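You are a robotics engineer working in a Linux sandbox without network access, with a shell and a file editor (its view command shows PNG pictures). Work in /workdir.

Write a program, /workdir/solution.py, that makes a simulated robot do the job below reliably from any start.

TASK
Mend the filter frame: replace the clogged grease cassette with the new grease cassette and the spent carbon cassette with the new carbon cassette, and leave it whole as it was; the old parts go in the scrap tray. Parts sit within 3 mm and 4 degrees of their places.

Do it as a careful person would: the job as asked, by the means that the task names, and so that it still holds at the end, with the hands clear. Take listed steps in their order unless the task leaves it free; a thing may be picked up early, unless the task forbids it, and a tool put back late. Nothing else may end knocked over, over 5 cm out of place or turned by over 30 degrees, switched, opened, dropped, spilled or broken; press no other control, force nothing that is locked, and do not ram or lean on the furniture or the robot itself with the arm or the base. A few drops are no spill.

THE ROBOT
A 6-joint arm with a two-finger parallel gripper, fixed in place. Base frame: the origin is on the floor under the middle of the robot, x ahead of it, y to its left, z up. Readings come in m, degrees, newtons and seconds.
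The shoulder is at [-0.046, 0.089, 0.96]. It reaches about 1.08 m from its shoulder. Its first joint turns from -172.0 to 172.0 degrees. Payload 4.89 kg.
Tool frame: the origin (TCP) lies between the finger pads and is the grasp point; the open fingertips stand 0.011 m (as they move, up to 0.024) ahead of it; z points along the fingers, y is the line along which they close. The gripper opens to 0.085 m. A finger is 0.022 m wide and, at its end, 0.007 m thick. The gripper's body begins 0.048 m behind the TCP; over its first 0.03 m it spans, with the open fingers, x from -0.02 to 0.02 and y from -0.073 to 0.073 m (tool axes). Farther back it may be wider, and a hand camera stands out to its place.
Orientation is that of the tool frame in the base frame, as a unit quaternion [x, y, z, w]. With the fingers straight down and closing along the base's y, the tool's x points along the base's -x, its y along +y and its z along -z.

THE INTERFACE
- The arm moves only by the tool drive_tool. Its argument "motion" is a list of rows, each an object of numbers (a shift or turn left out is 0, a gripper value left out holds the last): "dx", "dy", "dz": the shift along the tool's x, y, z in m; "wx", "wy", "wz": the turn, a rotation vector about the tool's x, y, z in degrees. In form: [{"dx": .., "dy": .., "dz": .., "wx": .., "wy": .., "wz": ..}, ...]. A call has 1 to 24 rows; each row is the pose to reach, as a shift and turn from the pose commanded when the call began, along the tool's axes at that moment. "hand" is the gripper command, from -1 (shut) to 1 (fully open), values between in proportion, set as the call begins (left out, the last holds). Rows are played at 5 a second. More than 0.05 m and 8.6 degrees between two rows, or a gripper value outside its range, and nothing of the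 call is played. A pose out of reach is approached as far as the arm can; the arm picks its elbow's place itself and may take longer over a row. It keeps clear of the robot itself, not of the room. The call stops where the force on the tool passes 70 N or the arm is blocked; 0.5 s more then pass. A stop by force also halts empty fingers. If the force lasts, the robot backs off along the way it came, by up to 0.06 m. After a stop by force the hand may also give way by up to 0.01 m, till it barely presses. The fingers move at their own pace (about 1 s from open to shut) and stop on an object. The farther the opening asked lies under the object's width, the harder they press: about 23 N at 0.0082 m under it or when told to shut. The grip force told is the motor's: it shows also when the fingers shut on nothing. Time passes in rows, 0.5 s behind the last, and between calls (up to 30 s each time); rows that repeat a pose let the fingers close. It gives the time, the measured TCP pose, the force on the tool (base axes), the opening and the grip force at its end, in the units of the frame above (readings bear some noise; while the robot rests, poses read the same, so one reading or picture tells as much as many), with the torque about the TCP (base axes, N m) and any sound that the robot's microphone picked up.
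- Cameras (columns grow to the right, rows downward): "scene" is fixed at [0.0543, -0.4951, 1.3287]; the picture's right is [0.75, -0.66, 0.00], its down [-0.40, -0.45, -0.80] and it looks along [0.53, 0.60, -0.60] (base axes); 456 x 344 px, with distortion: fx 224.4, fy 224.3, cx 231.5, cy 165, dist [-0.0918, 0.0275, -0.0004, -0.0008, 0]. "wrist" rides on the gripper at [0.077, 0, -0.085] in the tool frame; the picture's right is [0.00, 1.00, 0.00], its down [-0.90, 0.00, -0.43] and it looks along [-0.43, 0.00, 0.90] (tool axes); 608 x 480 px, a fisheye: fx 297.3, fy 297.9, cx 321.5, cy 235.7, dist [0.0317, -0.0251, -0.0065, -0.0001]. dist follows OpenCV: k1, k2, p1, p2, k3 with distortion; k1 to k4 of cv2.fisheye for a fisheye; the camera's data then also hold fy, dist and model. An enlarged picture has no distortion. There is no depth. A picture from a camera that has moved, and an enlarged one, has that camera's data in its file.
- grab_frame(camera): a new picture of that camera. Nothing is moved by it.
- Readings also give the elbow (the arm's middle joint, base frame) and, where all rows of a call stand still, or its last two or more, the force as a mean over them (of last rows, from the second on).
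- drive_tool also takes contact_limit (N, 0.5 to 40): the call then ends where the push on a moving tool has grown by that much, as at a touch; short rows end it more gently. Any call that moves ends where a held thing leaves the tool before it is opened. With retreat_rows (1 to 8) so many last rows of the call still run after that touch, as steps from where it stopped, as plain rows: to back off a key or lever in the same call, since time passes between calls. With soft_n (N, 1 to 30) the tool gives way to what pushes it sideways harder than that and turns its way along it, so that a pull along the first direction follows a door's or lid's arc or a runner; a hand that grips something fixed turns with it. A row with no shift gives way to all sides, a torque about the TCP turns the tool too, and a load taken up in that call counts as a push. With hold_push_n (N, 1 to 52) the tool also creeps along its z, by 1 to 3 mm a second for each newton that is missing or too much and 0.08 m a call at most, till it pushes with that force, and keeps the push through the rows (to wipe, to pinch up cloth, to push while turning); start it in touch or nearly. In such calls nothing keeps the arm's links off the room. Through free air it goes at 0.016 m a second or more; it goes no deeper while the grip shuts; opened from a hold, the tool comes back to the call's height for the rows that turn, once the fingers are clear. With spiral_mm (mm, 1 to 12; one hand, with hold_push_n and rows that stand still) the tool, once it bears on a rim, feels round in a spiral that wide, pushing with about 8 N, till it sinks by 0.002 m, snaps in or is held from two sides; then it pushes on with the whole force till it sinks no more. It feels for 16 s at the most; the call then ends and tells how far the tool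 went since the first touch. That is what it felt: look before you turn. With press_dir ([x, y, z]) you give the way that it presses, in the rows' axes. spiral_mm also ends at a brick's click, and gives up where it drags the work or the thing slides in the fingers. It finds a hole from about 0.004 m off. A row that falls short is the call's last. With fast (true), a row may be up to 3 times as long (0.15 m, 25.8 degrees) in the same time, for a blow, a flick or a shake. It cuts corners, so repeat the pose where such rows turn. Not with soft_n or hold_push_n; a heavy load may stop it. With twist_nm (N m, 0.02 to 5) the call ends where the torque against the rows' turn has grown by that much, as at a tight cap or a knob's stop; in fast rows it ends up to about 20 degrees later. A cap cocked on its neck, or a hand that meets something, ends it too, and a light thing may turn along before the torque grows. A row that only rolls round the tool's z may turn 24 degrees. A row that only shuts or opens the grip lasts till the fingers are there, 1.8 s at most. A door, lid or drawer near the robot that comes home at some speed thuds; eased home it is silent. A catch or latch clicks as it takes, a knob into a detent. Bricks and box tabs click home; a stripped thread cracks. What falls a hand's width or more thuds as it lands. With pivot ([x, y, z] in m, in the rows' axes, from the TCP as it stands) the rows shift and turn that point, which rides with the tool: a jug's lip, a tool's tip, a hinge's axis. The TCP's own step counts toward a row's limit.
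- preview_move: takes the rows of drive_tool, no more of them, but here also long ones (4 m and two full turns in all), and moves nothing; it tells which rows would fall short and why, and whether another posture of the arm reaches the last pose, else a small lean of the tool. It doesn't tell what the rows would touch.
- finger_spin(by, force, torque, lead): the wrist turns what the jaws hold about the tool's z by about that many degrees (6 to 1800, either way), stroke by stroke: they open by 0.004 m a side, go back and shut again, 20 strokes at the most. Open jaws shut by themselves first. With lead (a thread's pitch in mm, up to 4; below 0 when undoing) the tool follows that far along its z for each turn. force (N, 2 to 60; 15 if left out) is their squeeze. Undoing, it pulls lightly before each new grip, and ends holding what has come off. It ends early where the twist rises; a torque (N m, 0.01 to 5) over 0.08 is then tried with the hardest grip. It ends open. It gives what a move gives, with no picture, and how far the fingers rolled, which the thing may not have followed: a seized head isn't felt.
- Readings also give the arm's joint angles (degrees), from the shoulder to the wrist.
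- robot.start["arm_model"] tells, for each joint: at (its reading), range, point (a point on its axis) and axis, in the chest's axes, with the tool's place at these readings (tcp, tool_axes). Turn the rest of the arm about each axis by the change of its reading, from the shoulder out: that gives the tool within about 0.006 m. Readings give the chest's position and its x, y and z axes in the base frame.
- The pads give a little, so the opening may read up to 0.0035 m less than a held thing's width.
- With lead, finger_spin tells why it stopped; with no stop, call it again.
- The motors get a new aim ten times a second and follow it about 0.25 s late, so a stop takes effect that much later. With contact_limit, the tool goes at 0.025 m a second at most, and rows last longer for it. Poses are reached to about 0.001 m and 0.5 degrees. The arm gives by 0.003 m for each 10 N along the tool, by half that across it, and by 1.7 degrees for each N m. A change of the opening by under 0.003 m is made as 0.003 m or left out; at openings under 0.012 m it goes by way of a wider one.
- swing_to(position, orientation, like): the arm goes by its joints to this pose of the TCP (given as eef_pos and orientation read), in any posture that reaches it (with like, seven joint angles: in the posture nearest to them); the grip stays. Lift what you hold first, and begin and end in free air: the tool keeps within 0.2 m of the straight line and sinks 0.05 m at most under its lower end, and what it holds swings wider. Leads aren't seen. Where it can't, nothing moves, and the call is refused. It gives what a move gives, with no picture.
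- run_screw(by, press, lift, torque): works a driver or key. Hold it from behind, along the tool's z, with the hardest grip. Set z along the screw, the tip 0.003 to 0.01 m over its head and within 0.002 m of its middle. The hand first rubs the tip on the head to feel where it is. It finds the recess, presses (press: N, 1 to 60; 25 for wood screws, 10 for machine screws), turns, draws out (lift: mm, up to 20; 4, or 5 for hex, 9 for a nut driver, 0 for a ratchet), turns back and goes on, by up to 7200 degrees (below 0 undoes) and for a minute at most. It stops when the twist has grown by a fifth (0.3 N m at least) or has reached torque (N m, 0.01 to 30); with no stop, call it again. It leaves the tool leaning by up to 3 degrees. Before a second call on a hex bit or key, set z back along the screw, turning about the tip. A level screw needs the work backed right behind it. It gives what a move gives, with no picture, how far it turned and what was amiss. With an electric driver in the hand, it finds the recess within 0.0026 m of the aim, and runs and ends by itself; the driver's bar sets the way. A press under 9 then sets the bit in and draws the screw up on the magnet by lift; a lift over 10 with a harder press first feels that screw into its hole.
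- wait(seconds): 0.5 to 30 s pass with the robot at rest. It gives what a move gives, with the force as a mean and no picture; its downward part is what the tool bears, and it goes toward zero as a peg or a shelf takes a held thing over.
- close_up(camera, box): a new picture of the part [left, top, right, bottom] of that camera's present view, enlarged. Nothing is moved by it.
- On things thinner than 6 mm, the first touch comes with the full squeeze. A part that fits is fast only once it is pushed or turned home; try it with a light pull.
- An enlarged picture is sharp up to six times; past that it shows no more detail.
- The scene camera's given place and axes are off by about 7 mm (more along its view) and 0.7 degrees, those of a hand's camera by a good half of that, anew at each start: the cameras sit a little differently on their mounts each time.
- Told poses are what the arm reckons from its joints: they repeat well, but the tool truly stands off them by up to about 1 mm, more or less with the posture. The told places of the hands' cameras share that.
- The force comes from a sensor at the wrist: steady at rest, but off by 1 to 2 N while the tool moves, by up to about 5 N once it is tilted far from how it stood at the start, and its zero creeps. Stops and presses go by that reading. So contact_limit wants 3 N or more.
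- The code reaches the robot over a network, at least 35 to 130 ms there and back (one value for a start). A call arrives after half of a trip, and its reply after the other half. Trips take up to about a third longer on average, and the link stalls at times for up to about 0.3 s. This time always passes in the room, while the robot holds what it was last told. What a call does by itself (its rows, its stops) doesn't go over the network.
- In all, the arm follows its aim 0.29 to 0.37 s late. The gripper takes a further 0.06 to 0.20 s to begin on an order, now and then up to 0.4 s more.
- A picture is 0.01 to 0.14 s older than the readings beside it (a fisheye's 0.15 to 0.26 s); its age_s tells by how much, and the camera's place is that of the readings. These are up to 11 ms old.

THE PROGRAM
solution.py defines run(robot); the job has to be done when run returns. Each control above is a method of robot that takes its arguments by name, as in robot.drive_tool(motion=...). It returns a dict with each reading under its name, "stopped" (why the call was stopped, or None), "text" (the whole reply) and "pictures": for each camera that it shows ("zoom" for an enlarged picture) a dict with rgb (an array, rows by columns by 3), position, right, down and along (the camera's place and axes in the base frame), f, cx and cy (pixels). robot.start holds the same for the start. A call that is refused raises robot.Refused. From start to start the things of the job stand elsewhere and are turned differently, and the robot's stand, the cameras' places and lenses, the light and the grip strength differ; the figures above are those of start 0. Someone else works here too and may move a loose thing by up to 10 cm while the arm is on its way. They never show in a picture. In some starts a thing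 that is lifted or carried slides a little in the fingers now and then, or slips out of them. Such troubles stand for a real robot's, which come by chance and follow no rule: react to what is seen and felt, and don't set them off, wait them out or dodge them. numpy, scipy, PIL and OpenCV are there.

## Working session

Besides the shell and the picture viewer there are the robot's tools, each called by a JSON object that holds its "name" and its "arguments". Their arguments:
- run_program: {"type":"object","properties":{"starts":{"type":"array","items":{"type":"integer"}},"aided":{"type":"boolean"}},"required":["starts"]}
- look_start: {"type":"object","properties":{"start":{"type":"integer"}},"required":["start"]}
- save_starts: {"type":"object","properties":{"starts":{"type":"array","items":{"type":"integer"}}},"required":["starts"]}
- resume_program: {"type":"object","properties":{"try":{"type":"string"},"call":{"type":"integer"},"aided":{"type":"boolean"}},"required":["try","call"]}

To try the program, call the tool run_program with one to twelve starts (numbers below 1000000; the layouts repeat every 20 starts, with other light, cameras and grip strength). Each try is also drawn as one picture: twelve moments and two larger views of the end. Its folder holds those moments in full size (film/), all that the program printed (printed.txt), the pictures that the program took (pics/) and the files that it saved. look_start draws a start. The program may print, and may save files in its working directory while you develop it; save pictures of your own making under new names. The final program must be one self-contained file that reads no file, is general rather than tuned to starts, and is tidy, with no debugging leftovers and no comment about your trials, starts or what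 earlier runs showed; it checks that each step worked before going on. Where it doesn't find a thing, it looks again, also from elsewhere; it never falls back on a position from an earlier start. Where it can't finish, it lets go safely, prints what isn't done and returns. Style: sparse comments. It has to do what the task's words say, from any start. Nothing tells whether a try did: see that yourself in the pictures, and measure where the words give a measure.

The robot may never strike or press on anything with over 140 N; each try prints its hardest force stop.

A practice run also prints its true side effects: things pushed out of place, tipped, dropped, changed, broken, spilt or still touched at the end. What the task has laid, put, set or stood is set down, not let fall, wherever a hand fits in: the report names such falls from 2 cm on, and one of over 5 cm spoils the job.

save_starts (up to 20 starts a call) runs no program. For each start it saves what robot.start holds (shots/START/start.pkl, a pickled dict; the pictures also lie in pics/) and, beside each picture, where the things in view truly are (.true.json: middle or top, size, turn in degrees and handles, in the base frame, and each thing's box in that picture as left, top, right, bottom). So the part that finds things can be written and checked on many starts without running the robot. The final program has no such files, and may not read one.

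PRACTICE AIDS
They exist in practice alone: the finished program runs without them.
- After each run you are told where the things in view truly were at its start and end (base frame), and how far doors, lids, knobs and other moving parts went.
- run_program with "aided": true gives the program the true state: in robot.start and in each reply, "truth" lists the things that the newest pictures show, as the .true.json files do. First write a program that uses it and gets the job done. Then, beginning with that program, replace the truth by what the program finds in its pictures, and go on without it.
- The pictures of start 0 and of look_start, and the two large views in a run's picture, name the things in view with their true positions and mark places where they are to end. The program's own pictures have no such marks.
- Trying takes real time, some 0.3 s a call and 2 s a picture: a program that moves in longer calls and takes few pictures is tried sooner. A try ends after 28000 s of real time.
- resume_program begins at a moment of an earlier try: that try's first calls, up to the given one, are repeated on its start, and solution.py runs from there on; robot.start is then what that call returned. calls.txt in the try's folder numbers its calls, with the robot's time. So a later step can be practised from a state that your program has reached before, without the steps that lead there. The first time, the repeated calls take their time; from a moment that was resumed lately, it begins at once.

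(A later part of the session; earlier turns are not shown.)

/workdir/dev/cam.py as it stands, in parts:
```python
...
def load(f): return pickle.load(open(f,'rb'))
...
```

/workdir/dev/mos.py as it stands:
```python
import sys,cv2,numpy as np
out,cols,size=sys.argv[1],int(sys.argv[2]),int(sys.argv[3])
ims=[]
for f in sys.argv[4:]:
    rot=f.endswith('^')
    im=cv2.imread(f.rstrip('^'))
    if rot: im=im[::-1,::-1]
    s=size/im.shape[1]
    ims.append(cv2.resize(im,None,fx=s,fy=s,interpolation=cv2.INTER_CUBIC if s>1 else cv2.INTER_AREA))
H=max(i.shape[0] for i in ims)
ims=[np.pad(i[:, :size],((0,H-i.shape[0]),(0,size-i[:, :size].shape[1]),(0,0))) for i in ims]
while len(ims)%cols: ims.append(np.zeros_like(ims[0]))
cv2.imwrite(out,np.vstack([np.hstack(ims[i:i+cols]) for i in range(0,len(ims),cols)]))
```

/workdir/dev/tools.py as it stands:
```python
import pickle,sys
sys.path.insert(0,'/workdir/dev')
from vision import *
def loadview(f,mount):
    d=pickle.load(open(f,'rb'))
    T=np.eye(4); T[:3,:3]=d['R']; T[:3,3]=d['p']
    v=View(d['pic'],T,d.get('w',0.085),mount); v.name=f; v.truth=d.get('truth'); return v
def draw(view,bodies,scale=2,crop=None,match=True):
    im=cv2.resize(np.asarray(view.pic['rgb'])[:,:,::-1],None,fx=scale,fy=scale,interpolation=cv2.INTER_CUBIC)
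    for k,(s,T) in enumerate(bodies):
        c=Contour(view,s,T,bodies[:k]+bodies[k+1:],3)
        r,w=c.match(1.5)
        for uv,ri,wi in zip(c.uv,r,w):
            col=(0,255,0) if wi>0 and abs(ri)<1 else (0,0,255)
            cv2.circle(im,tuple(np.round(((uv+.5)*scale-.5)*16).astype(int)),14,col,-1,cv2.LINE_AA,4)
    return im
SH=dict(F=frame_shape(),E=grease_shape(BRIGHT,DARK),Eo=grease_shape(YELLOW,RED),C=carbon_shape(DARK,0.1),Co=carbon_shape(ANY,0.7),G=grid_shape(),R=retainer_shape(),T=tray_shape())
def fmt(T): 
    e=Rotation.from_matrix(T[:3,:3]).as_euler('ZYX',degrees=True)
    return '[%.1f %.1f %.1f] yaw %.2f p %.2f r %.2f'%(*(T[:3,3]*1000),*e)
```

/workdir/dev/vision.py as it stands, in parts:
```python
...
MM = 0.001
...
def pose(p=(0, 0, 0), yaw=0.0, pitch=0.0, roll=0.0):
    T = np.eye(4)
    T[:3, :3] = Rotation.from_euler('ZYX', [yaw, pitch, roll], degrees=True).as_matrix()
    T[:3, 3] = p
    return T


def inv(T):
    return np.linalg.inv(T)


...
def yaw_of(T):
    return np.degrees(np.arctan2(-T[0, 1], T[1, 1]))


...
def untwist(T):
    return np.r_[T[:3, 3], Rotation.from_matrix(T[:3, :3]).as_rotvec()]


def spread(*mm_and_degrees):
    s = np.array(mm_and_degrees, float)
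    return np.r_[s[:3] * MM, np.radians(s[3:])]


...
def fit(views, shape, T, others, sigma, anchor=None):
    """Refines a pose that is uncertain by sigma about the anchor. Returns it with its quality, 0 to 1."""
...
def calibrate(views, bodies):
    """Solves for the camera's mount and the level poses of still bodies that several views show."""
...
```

View /tmp/a.png

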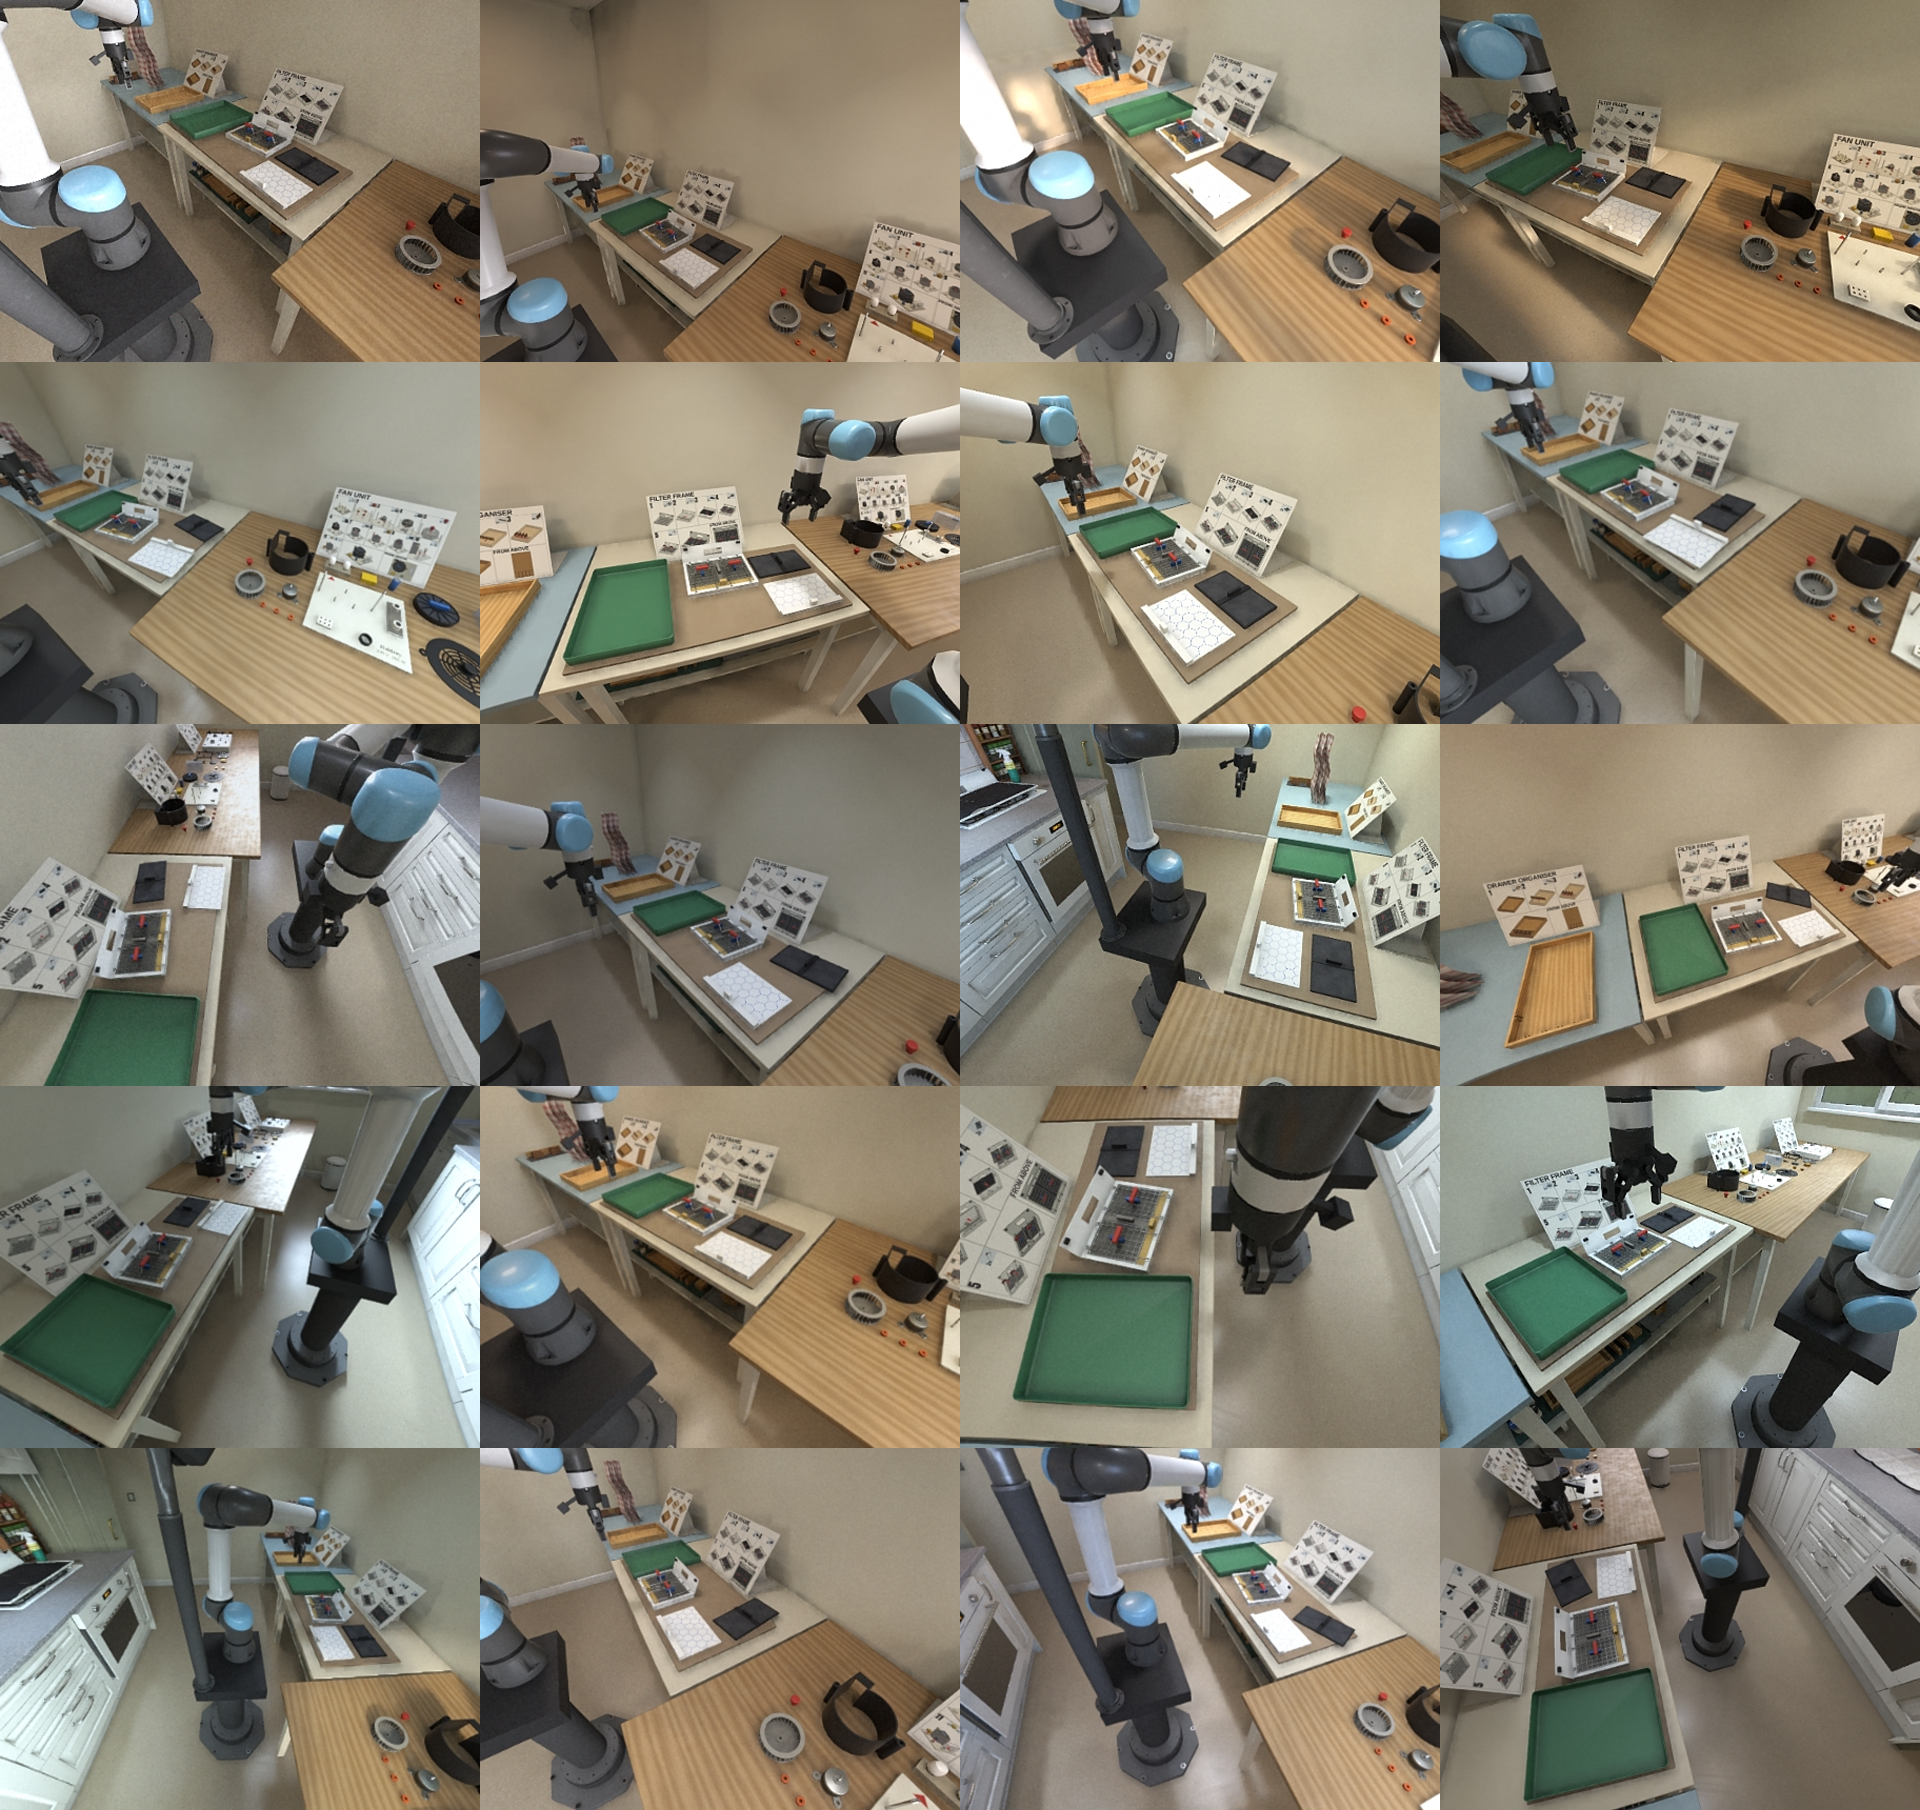

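```bash
cd /workdir/dev; cat > t2.py <<'E'
from tools import *
import time
R='/workdir/runs/006_start17/'
mount=np.eye(4)
F=pose((0.607,0.246,0.752),0)
vs=[loadview(R+f'empty_{k}.pkl',mount) for k in range(4)]
F,q=fit(vs[:1],SH['F'],F,[],spread(3,3,6,.3,.3,1.5)); print(fmt(F),q)
F[:3,:3]=pose(yaw=yaw_of(F))[:3,:3]
t=time.time()
F,=calibrate(vs,[(SH['F'],F)]); print(fmt(F),untwist(mount)*[1e3,1e3,1e3,57.3,57.3,57.3],time.time()-t)
F,=calibrate(vs,[(SH['F'],F)]); print(fmt(F),untwist(mount)*[1e3,1e3,1e3,57.3,57.3,57.3],time.time()-t)
for v in vs:
    T,q=fit([v],SH['F'],F,[],spread(3,3,3,.3,.3,1.5)); print(fmt(T),q)
pickle.dump((mount,F),open('cal17.pkl','wb'))
print(vs[0].pic['position'],vs[0].pic['right'],vs[0].pic['along'])
GR=dict(E=(-70,0,43,90),C=(0,0,37,0),G=(0,0,29,0),R=(0,0,44.5,90))
SEAT=dict(E=[(0,0,4)],C=[(10,0,9)],G=[(10,65,17),(10,-65,17)],R=[(0,65,21.5),(0,-65,21.5)])
seated=[]
ims=[]
for n,k,i in (('grease_np','E',0),('carbon_np','C',0),('grid_a2p','G',0),('grid_b2p','G',1),('retainer_a2p','R',0),('retainer_b2p','R',1)):
    v=loadview(R+n+'_over.pkl',mount)
    g=GR[k]
    G=pose(np.array(g[:3])*MM,g[3])@pose(pitch=180)
    T0=v.tool@inv(G)
    t=time.time()
    T,q=fit([v],SH[k],T0,[],spread(3,0.7,5,1,4,1),anchor=v.tool)
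    F2,qf=fit([v],SH['F'],F,[(SH[k],T)]+seated,spread(1,1,1,.2,.2,.5))
    print(n,fmt(T0),'->',fmt(T),'q %.2f'%q,'| frame',fmt(F2),'q %.2f'%qf,'%.2f'%(time.time()-t))
    for x in v.truth:
        if x['name'].split()[-1] in('cassette','grid','retainer','frame') and abs(x['centre'][1]-T[1,3])<0.02: print('     ',x['name'],x['centre'],x.get('yaw'),x.get('tilt'),x.get('foot_top_z'))
    ims.append(draw(v,[(SH[k],T),(SH['F'],F2)]+seated))
    seated.append((SH[k],F@pose(np.array(SEAT[k][i])*MM)))
cv2.imwrite('/tmp/a.png',cv2.resize(np.vstack([np.hstack(ims[i:i+2]) for i in (0,2,4)]),None,fx=.8,fy=.8,interpolation=cv2.INTER_AREA))
E
python3 t2.py
```

```text
[607.1 248.3 747.4] yaw 0.01 p 0.07 r 0.09 0.8620908438826952
[606.9 246.1 751.9] yaw -0.13 p 0.00 r 0.00 [-1.70521637 -1.03491312 -4.44892079 -0.19405211 -0.09358664  0.11996003] 0.1268928050994873
[606.9 246.1 751.9] yaw -0.14 p 0.00 r 0.00 [-1.66728348 -1.00103344 -4.44994914 -0.18547273 -0.10151281  0.11651021] 0.25194478034973145
[606.9 246.2 751.9] yaw -0.11 p 0.01 r 0.03 0.8623158738343604
[606.9 246.3 751.9] yaw -0.16 p 0.06 r -0.05 0.7884178323232602
[607.0 246.2 752.0] yaw -0.12 p -0.02 r -0.10 0.8148319509496338
[607.0 245.9 751.7] yaw -0.14 p 0.14 r 0.00 0.8184015193071967
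[0.5751 0.2478 0.9908] [-0.0021  1.     -0.0087] [ 0.0053 -0.0087 -1.    ]
grease_np [609.2 247.2 787.1] yaw 0.16 p 0.24 r -0.40 -> [609.0 246.5 784.3] yaw 0.07 p 0.23 r 0.08 q 0.75 | frame [607.2 246.2 751.7] yaw -0.12 p 0.01 r 0.00 q 0.74 0.17
      filter frame [0.624, 0.247, 0.792] -90.0 0 [0.752, 0.831]
      new grease cassette [0.61, 0.248, 0.804] -90.0 0 [0.785, 0.823]
carbon_np [618.7 247.0 790.9] yaw 0.23 p 0.92 r 0.12 -> [616.5 247.2 793.8] yaw 0.08 p 1.14 r 0.46 q 0.44 | frame [607.2 246.3 752.0] yaw -0.10 p -0.00 r 0.02 q 0.80 0.12
      filter frame [0.624, 0.247, 0.792] -90.0 0 [0.752, 0.831]
      new grease cassette [0.609, 0.247, 0.784] -90.0 6 [0.756, 0.812]
      new carbon cassette [0.619, 0.247, 0.807] -90.0 1 [0.791, 0.824]
grid_a2p [617.5 311.7 800.2] yaw -0.23 p 0.00 r -0.00 -> [616.7 311.4 798.5] yaw -0.27 p -0.07 r -0.07 q 0.70 | frame [607.0 246.3 752.0] yaw -0.10 p -0.01 r -0.03 q 0.31 0.13
      backing grid [0.618, 0.312, 0.809] -90.0 0 [0.798, 0.82]
grid_b2p [618.6 182.0 800.4] yaw 0.34 p -0.11 r -0.00 -> [612.4 179.4 792.3] yaw 0.50 p -1.26 r -2.40 q 0.11 | frame [606.9 246.1 751.3] yaw -0.11 p -0.02 r -0.01 q 0.40 0.13
retainer_a2p [608.4 312.3 803.5] yaw -0.16 p 0.08 r -0.08 -> [607.8 310.2 802.0] yaw -0.27 p 0.48 r -0.20 q 0.55 | frame [606.6 246.6 751.7] yaw -0.11 p 0.00 r -0.03 q 0.33 0.13
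      backing grid [0.618, 0.312, 0.795] -90.0 2 [0.782, 0.808]
      wire retainer [0.609, 0.311, 0.823] -90.0 0 [0.802, 0.844]
retainer_b2p [606.4 182.1 802.9] yaw 0.32 p 0.57 r 0.08 -> [606.6 180.6 800.2] yaw 0.11 p 0.37 r -0.13 q 0.51 | frame [606.7 247.2 751.7] yaw -0.16 p 0.01 r 0.01 q 0.58 0.13
      wire retainer [0.607, 0.182, 0.821] -90.0 0 [0.799, 0.843]
```

View /tmp/a.png

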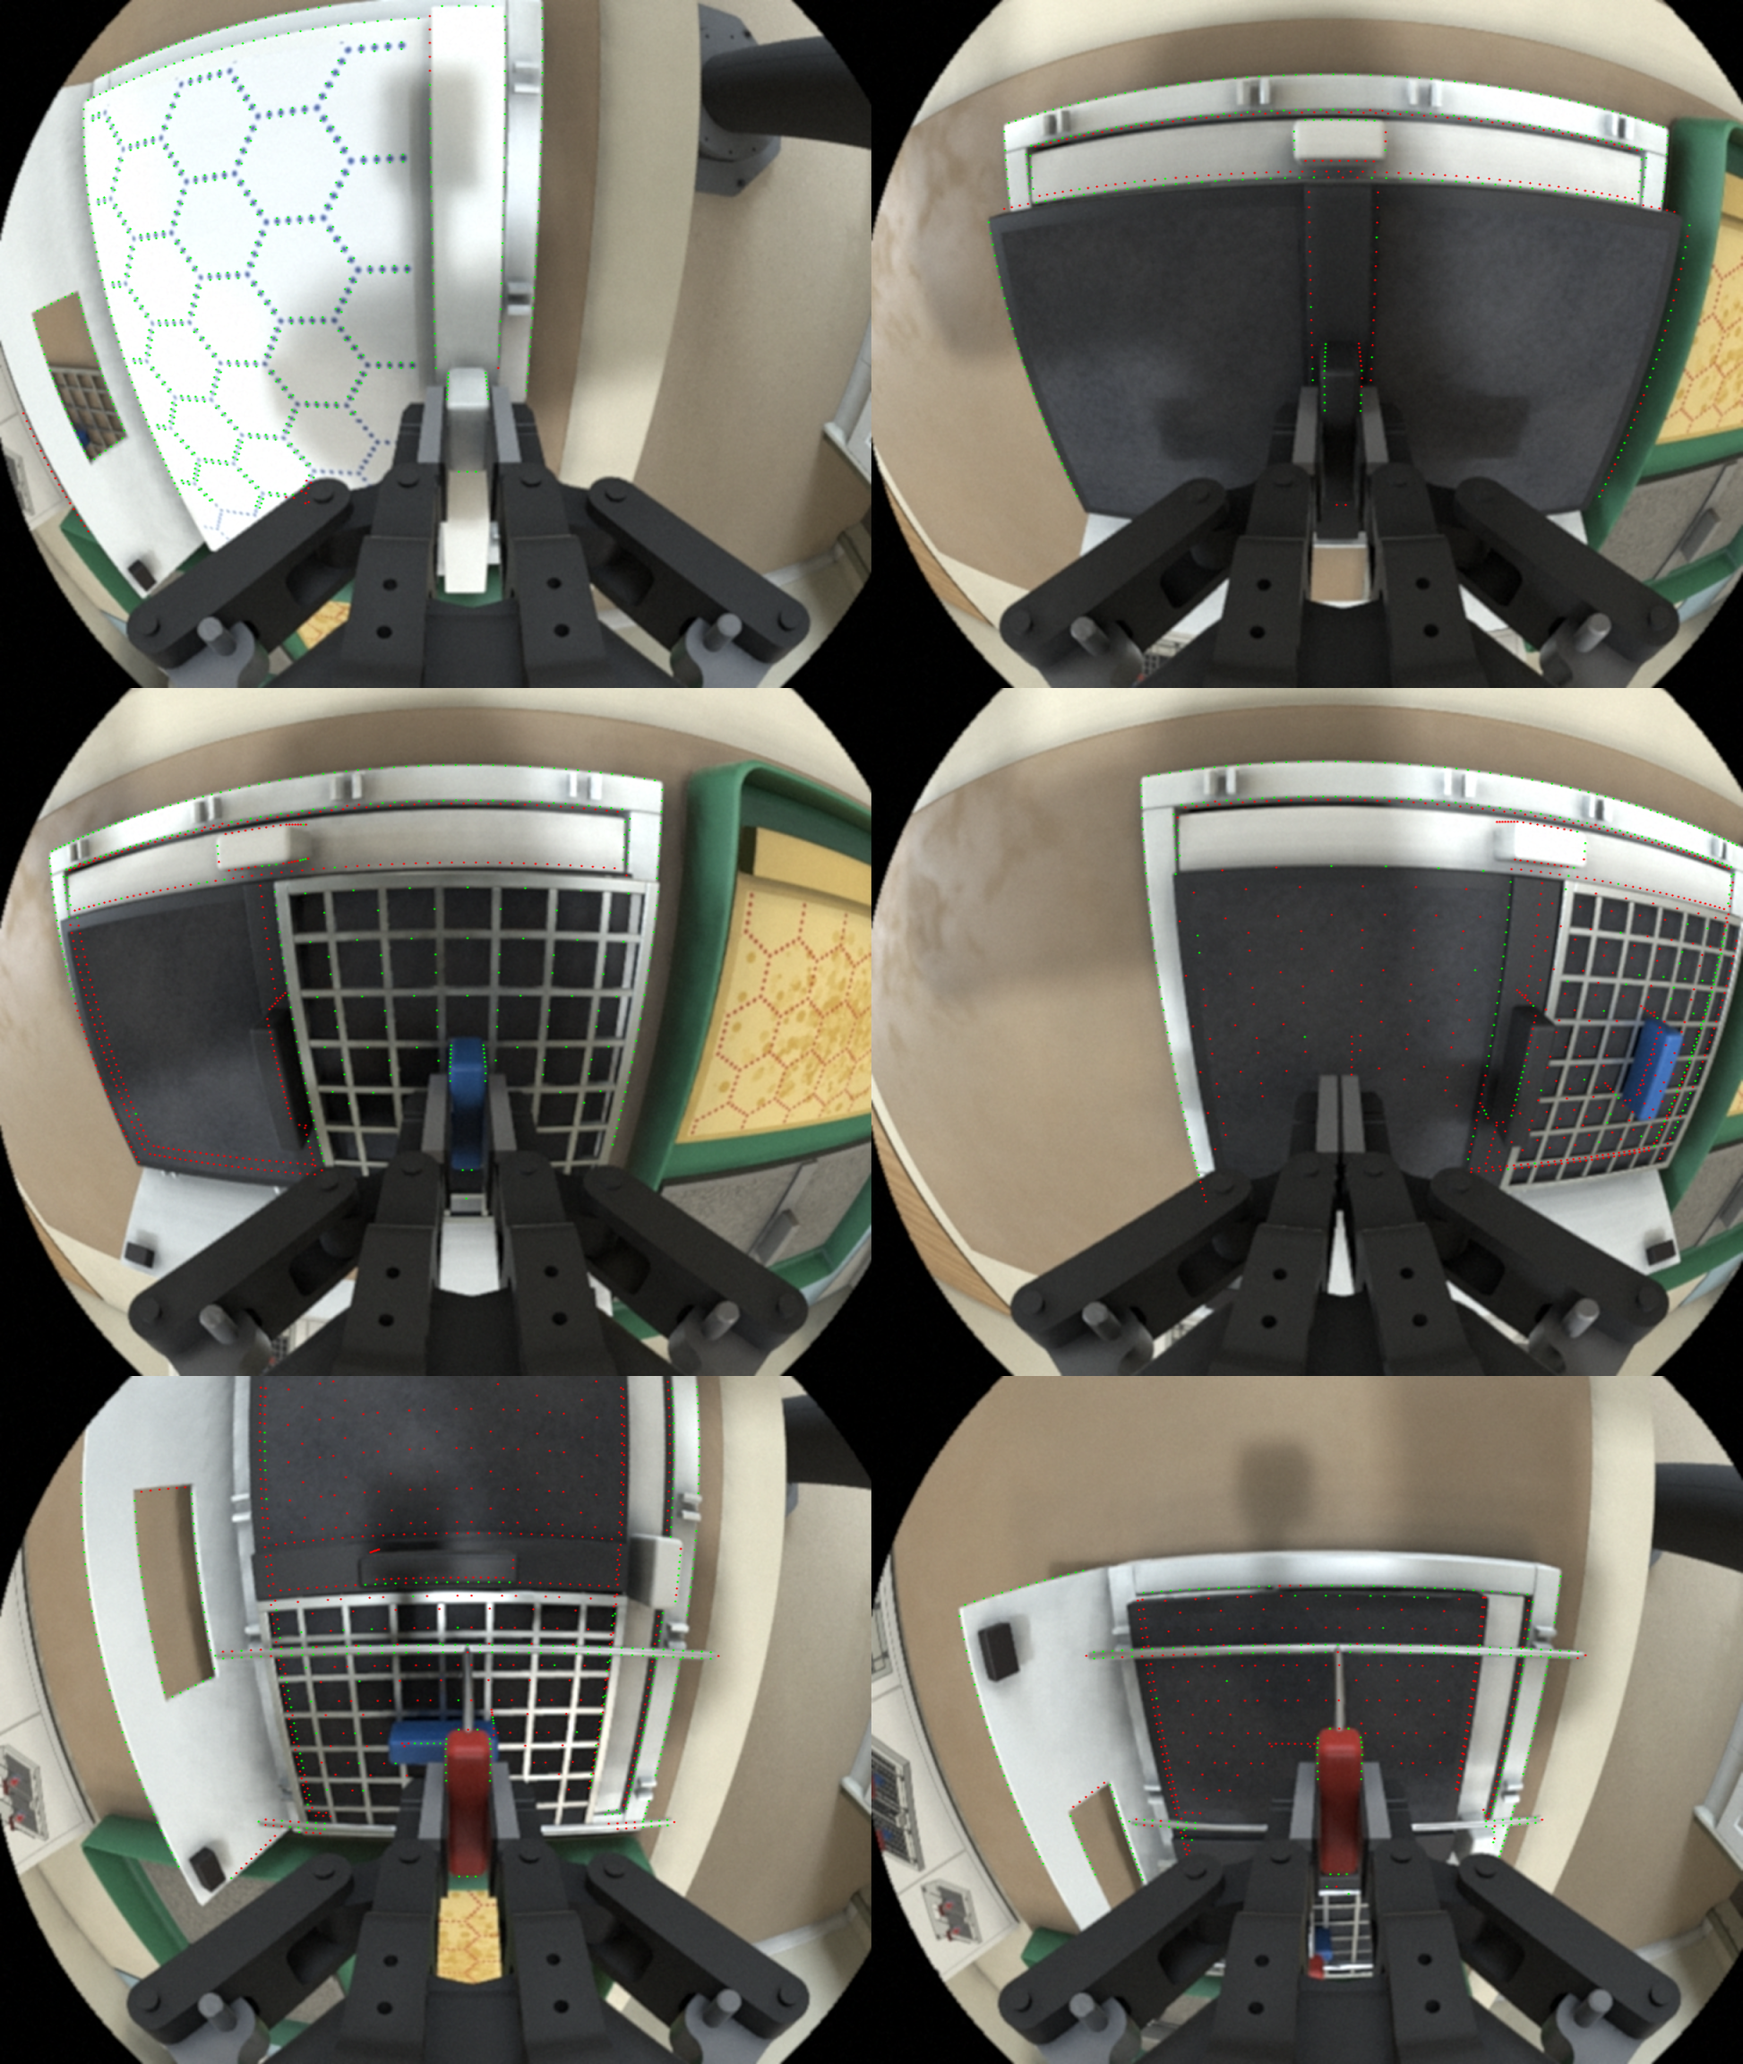

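```bash
cd /workdir; python3 - <<'E'
import pickle,numpy as np
st=pickle.load(open('shots/8/start.pkl','rb'))
for k,v in st.items():
    if k not in('pictures','text'): print(k,v)
print(st['text'][:1500])
E
python3 dev/mos.py /tmp/a.png 2 700 runs/006_start17/nc_0z.png runs/006_start17/nc_1z.png runs/006_start17/nc_2z.png runs/006_start17/nc_3z.png; head -60 runs/006_start17/printed.txt | cut -c1-260
```

```text
stopped None
t 0.0
eef_pos [0.2415, 0.4275, 1.1012]
orientation [0.0, 1.0, 0.0, 0.0]
force [0.0, 0.0, 0.0]
wrist_torque [0.0, 0.0, 0.0]
width 0.0853
gripper_force 0.1
joint angles [50.2, -6.2, 0.0, 101.9, 95.8, 90.0, 50.2]
elbow [0.025, -0.0311, 1.3829]
chest position [-0.0001, -0.0001, 0.9601]
chest axes [[1.0, 0.0, 0.0], [0.0, 1.0, 0.0], [0.0, 0.0, 1.0]]
arm_model {'at': [50.21, -6.16, 0.0, 101.92, 95.79, 89.99, 50.21], 'range': [[-170.0, 170.0], [-95.0, 112.0], [0.0, 0.0], [2.0, 164.0], [-66.0, 273.0], [-170.0, 170.0], [-175.0, 175.0]], 'point': [[0.06, 0.0, 0.0], [-0.046, 0.0883, 0.0], [-0.046, 0.0883, 0.0], [0.0254, -0.0306, 0.4225], [0.275, 0.2691, 0.3832], [0.1775, 0.3504, 0.3832], [0.2415, 0.4273, 0.2833]], 'axis': [[0.0, 0.0, 1.0], [-0.7684, 0.64, 0.0], [0.0, 0.0, 0.0], [-0.7684, 0.64, 0.0], [0.7684, -0.64, 0.0], [-0.64, -0.7684, -0.0006], [0.0002, 0.0006, -1.0]], 'slides': [False, False, False, False, False, False, False], 'tcp': [0.2415, 0.4274, 0.1412], 'tool_axes': [[-1.0, 0.0001, -0.0002], [0.0001, 1.0, 0.0006], [0.0002, 0.0006, -1.0]]}
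t: 0.0
eef_pos: [0.2415, 0.4275, 1.1012]
orientation: [0.0, 1.0, 0.0, 0.0]
force: [0.0, 0.0, 0.0]
wrist_torque: [0.0, 0.0, 0.0]
width: 0.0853
gripper_force: 0.1
joint angles: [50.2, -6.2, 0.0, 101.9, 95.8, 90.0, 50.2]
elbow: [0.025, -0.0311, 1.3829]
chest position: [-0.0001, -0.0001, 0.9601]
chest axes: [[1.0, 0.0, 0.0], [0.0, 1.0, 0.0], [0.0, 0.0, 1.0]]
retainer_a at t 22.4 [0.6084 0.3122 0.8183] cmd [0.608 0.312 0.818] F [0.2 0.2 0.4] T [0.02, 0.03, 0.0] w 0.034 0.0 None 
retainer_a grip t 23.9 [0.6078 0.312  0.8184] cmd [0.608 0.312 0.818] F [-2.6 -0.1  0.7] T [0.04, 0.06, 0.0] w 0.012 25.5 None 
retainer_a lift t 26.0 [0.6084 0.3121 0.848 ] cmd [0.608 0.312 0.848] F [-0.1  0.3 -0.9] T [-0.04, 0.0, 0.0] w 0.012 25.5 None {'heard': 'pop'}
     filter frame [0.624, 0.247, 0.792] -90.0 0 [0.752, 0.831]
     wire retainer [0.609, 0.312, 0.824] -90.0 0 [0.803, 0.845]
     wire retainer [0.608, 0.182, 0.795] -90.0 0 [0.773, 0.816]
retainer_ap over t 34.9 [ 0.4208 -0.3601  0.8146] cmd [ 0.42  -0.36   0.815] F [0.3 0.6 0.1] T [-0.07, 0.07, 0.03] w 0.0115 26.1 None 
     wire retainer [0.421, -0.361, 0.791] -90.0 0 [0.769, 0.812]
     wire retainer [0.608, 0.182, 0.795] -90.0 0 [0.773, 0.816]
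retainer_ap down t 38.0 [ 0.4205 -0.3603  0.7848] cmd [ 0.4205 -0.3603  0.7848] F [-0.2  0.2  1.2] T [-0.03, 0.05, 0.0] w 0.0115 25.5 stopped in row 13: the force on the tool changed by as much as was asked; the commanded pose now lies on the row's line, as fa
['t: 38.0', 'eef_pos: [0.4205, -0.3603, 0.7848]', 'orientation: [-0.707, 0.708, 0.0, 0.001]']
retainer_ap still t 39.3 [ 0.4205 -0.3603  0.7848] cmd [ 0.4205 -0.3603  0.7848] F [-0.1  0.4  0.5] T [-0.05, 0.04, 0.01] w 0.0115 25.8 None 
     filter frame [0.624, 0.247, 0.792] -90.0 0 [0.752, 0.831]
     wire retainer [0.421, -0.361, 0.761] -90.0 0 [0.739, 0.782]
     wire retainer [0.608, 0.182, 0.795] -90.0 0 [0.773, 0.816]
retainer_b at t 64.8 [0.6074 0.1829 0.8169] cmd [0.608 0.182 0.818] F [ 0.2 -0.4  0. ] T [0.06, 0.04, 0.01] w 0.034 0.1 None 
retainer_b grip t 66.3 [0.6075 0.1829 0.817 ] cmd [0.608 0.182 0.818] F [1.  0.1 0.3] T [-0.02, 0.04, 0.01] w 0.0115 25.7 None 
retainer_b lift t 68.5 [0.6073 0.1831 0.8472] cmd [0.608 0.182 0.848] F [ 0.  -0.4 -0.9] T [0.07, 0.01, 0.02] w 0.0115 25.7 None {'heard': 'pop'}
     filter frame [0.624, 0.247, 0.792] -90.0 0 [0.752, 0.831]
     wire retainer [0.421, -0.361, 0.761] -90.0 0 [0.739, 0.782]
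     wire retainer [0.607, 0.182, 0.825] -90.0 0 [0.804, 0.846]
retainer_bp over t 75.6 [ 0.4204 -0.4795  0.8148] cmd [ 0.42  -0.48   0.815] F [ 0.1 -0.3  0. ] T [0.05, 0.02, 0.02] w 0.012 25.5 None 
     wire retainer [0.421, -0.361, 0.761] -90.0 0 [0.739, 0.782]
     wire retainer [0.421, -0.481, 0.787] -90.0 1 [0.766, 0.809]
retainer_bp down t 78.5 [ 0.4208 -0.48    0.7885] cmd [ 0.4208 -0.48    0.7885] F [-0.2  0.   0.5] T [-0.02, -0.04, 0.0] w 0.012 25.8 stopped in row 12: the force on the tool changed by as much as was asked; the commanded pose now lies on the row's line, as fa
['t: 78.5', 'eef_pos: [0.4208, -0.48, 0.7885]', 'orientation: [-0.707, 0.707, 0.001, -0.001]']
retainer_bp still t 79.8 [ 0.4208 -0.48    0.7885] cmd [ 0.4208 -0.48    0.7885] F [0.3 0.  0.4] T [-0.03, 0.02, -0.01] w 0.012 25.0 None 
     filter frame [0.624, 0.247, 0.792] -90.0 0 [0.752, 0.831]
     wire retainer [0.421, -0.361, 0.761] -90.0 0 [0.739, 0.782]
     wire retainer [0.421, -0.481, 0.761] -90.0 0 [0.739, 0.782]
grid_a at t 105.3 [0.6163 0.3126 0.7989] cmd [0.618 0.312 0.799] F [0.1 0.3 0. ] T [-0.03, 0.03, 0.04] w 0.034 0.0 None 
grid_a grip t 106.8 [0.6163 0.3126 0.7989] cmd [0.618 0.312 0.799] F [-0.2  0.5 -0.1] T [-0.03, -0.04, 0.04] w 0.0101 25.3 None 
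grid_a lift t 109.0 [0.6157 0.3126 0.8287] cmd [0.618 0.312 0.829] F [ 0.4 -0.2 -0.9] T [0.04, 0.03, -0.01] w 0.0101 25.9 None 
     filter frame [0.624, 0.247, 0.792] -90.0 0 [0.752, 0.831]
     backing grid [0.618, 0.313, 0.809] -90.0 0 [0.799, 0.82]
     backing grid [0.618, 0.182, 0.779] -90.0 0 [0.769, 0.79]
grid_ap over t 113.7 [0.8183 0.3217 0.8121] cmd [0.82  0.32  0.812] F [ 0.1  0.  -0.6] T [0.0, 0.01, 0.0] w 0.0101 25.6 None 
     backing grid [0.82, 0.322, 0.793] -90.0 0 [0.782, 0.804]
     backing grid [0.618, 0.182, 0.779] -90.0 0 [0.769, 0.79]
grid_ap down t 116.9 [0.8181 0.321  0.7817] cmd [0.8181 0.321  0.7817] F [0.2 0.2 0.5] T [0.0, -0.02, -0.01] w 0.0101 25.6 stopped in row 13: the force on the tool changed by as much as was asked; the commanded pose now lies on the row's line, as far along as 
['t: 116.9', 'eef_pos: [0.8181, 0.321, 0.7817]', 'orientation: [0.0, 1.0, 0.0, 0.0]']
grid_ap still t 118.2 [0.8181 0.321  0.7817] cmd [0.8181 0.321  0.7817] F [0.4 0.3 0. ] T [-0.04, 0.07, -0.02] w 0.0101 25.6 None 
     filter frame [0.624, 0.247, 0.792] -90.0 0 [0.752, 0.831]
     backing grid [0.82, 0.321, 0.762] -90.0 0 [0.752, 0.773]
     backing grid [0.618, 0.182, 0.779] -90.0 0 [0.769, 0.79]
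grid_b at t 125.0 [0.6183 0.182  0.7991] cmd [0.618 0.182 0.799] F [0.4 0.  0.3] T [0.02, 0.07, 0.03] w 0.034 0.0 None 
grid_b grip t 126.4 [0.6184 0.1819 0.7992] cmd [0.618 0.182 0.799] F [ 0.5 -0.1  0.9] T [0.02, 0.06, 0.03] w 0.0101 25.8 None 
grid_b lift t 128.6 [0.618  0.1819 0.8285] cmd [0.618 0.182 0.829] F [ 0.3  0.1 -0.8] T [0.0, 0.05, -0.01] w 0.0101 25.9 None 
     filter frame [0.624, 0.247, 0.792] -90.0 0 [0.752, 0.831]
     backing grid [0.82, 0.321, 0.762] -90.0 0 [0.752, 0.773]
     backing grid [0.617, 0.182, 0.809] -90.0 0 [0.799, 0.82]
grid_bp over t 137.2 [ 0.4221 -0.6207  0.7998] cmd [ 0.42 -0.62  0.8 ] F [ 0.4  0.1 -0.4] T [-0.03, 0.07, 0.0] w 0.0101 26.0 None 
     backing grid [0.82, 0.321, 0.762] -90.0 0 [0.752, 0.773]
     backing grid [0.421, -0.621, 0.771] -90.0 1 [0.76, 0.782]
grid_bp down t 139.8 [ 0.4225 -0.6209  0.7795] cmd [ 0.4225 -0.6209  0.7795] F [-0.3  0.3  0.9] T [0.01, -0.02, 0.01] w 0.0101 25.6 stopped in row 10: the force on the tool changed by as much as was asked; the commanded pose now lies on the row's line, as far 
['t: 139.8', 'eef_pos: [0.4225, -0.6209, 0.7795]', 'orientation: [0.001, 1.0, 0.001, -0.002]']
grid_bp still t 141.1 [ 0.4224 -0.6208  0.7798] cmd [ 0.4225 -0.6209  0.7795] F [-0.1 -0.1  1. ] T [0.09, 0.1, 0.02] w 0.0101 25.4 None 
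     filter frame [0.624, 0.247, 0.792] -90.0 0 [0.752, 0.831]
     backing grid [0.82, 0.321, 0.762] -90.0 0 [0.752, 0.773]
     backing grid [0.421, -0.621, 0.75] -90.0 0 [0.74, 0.761]
```

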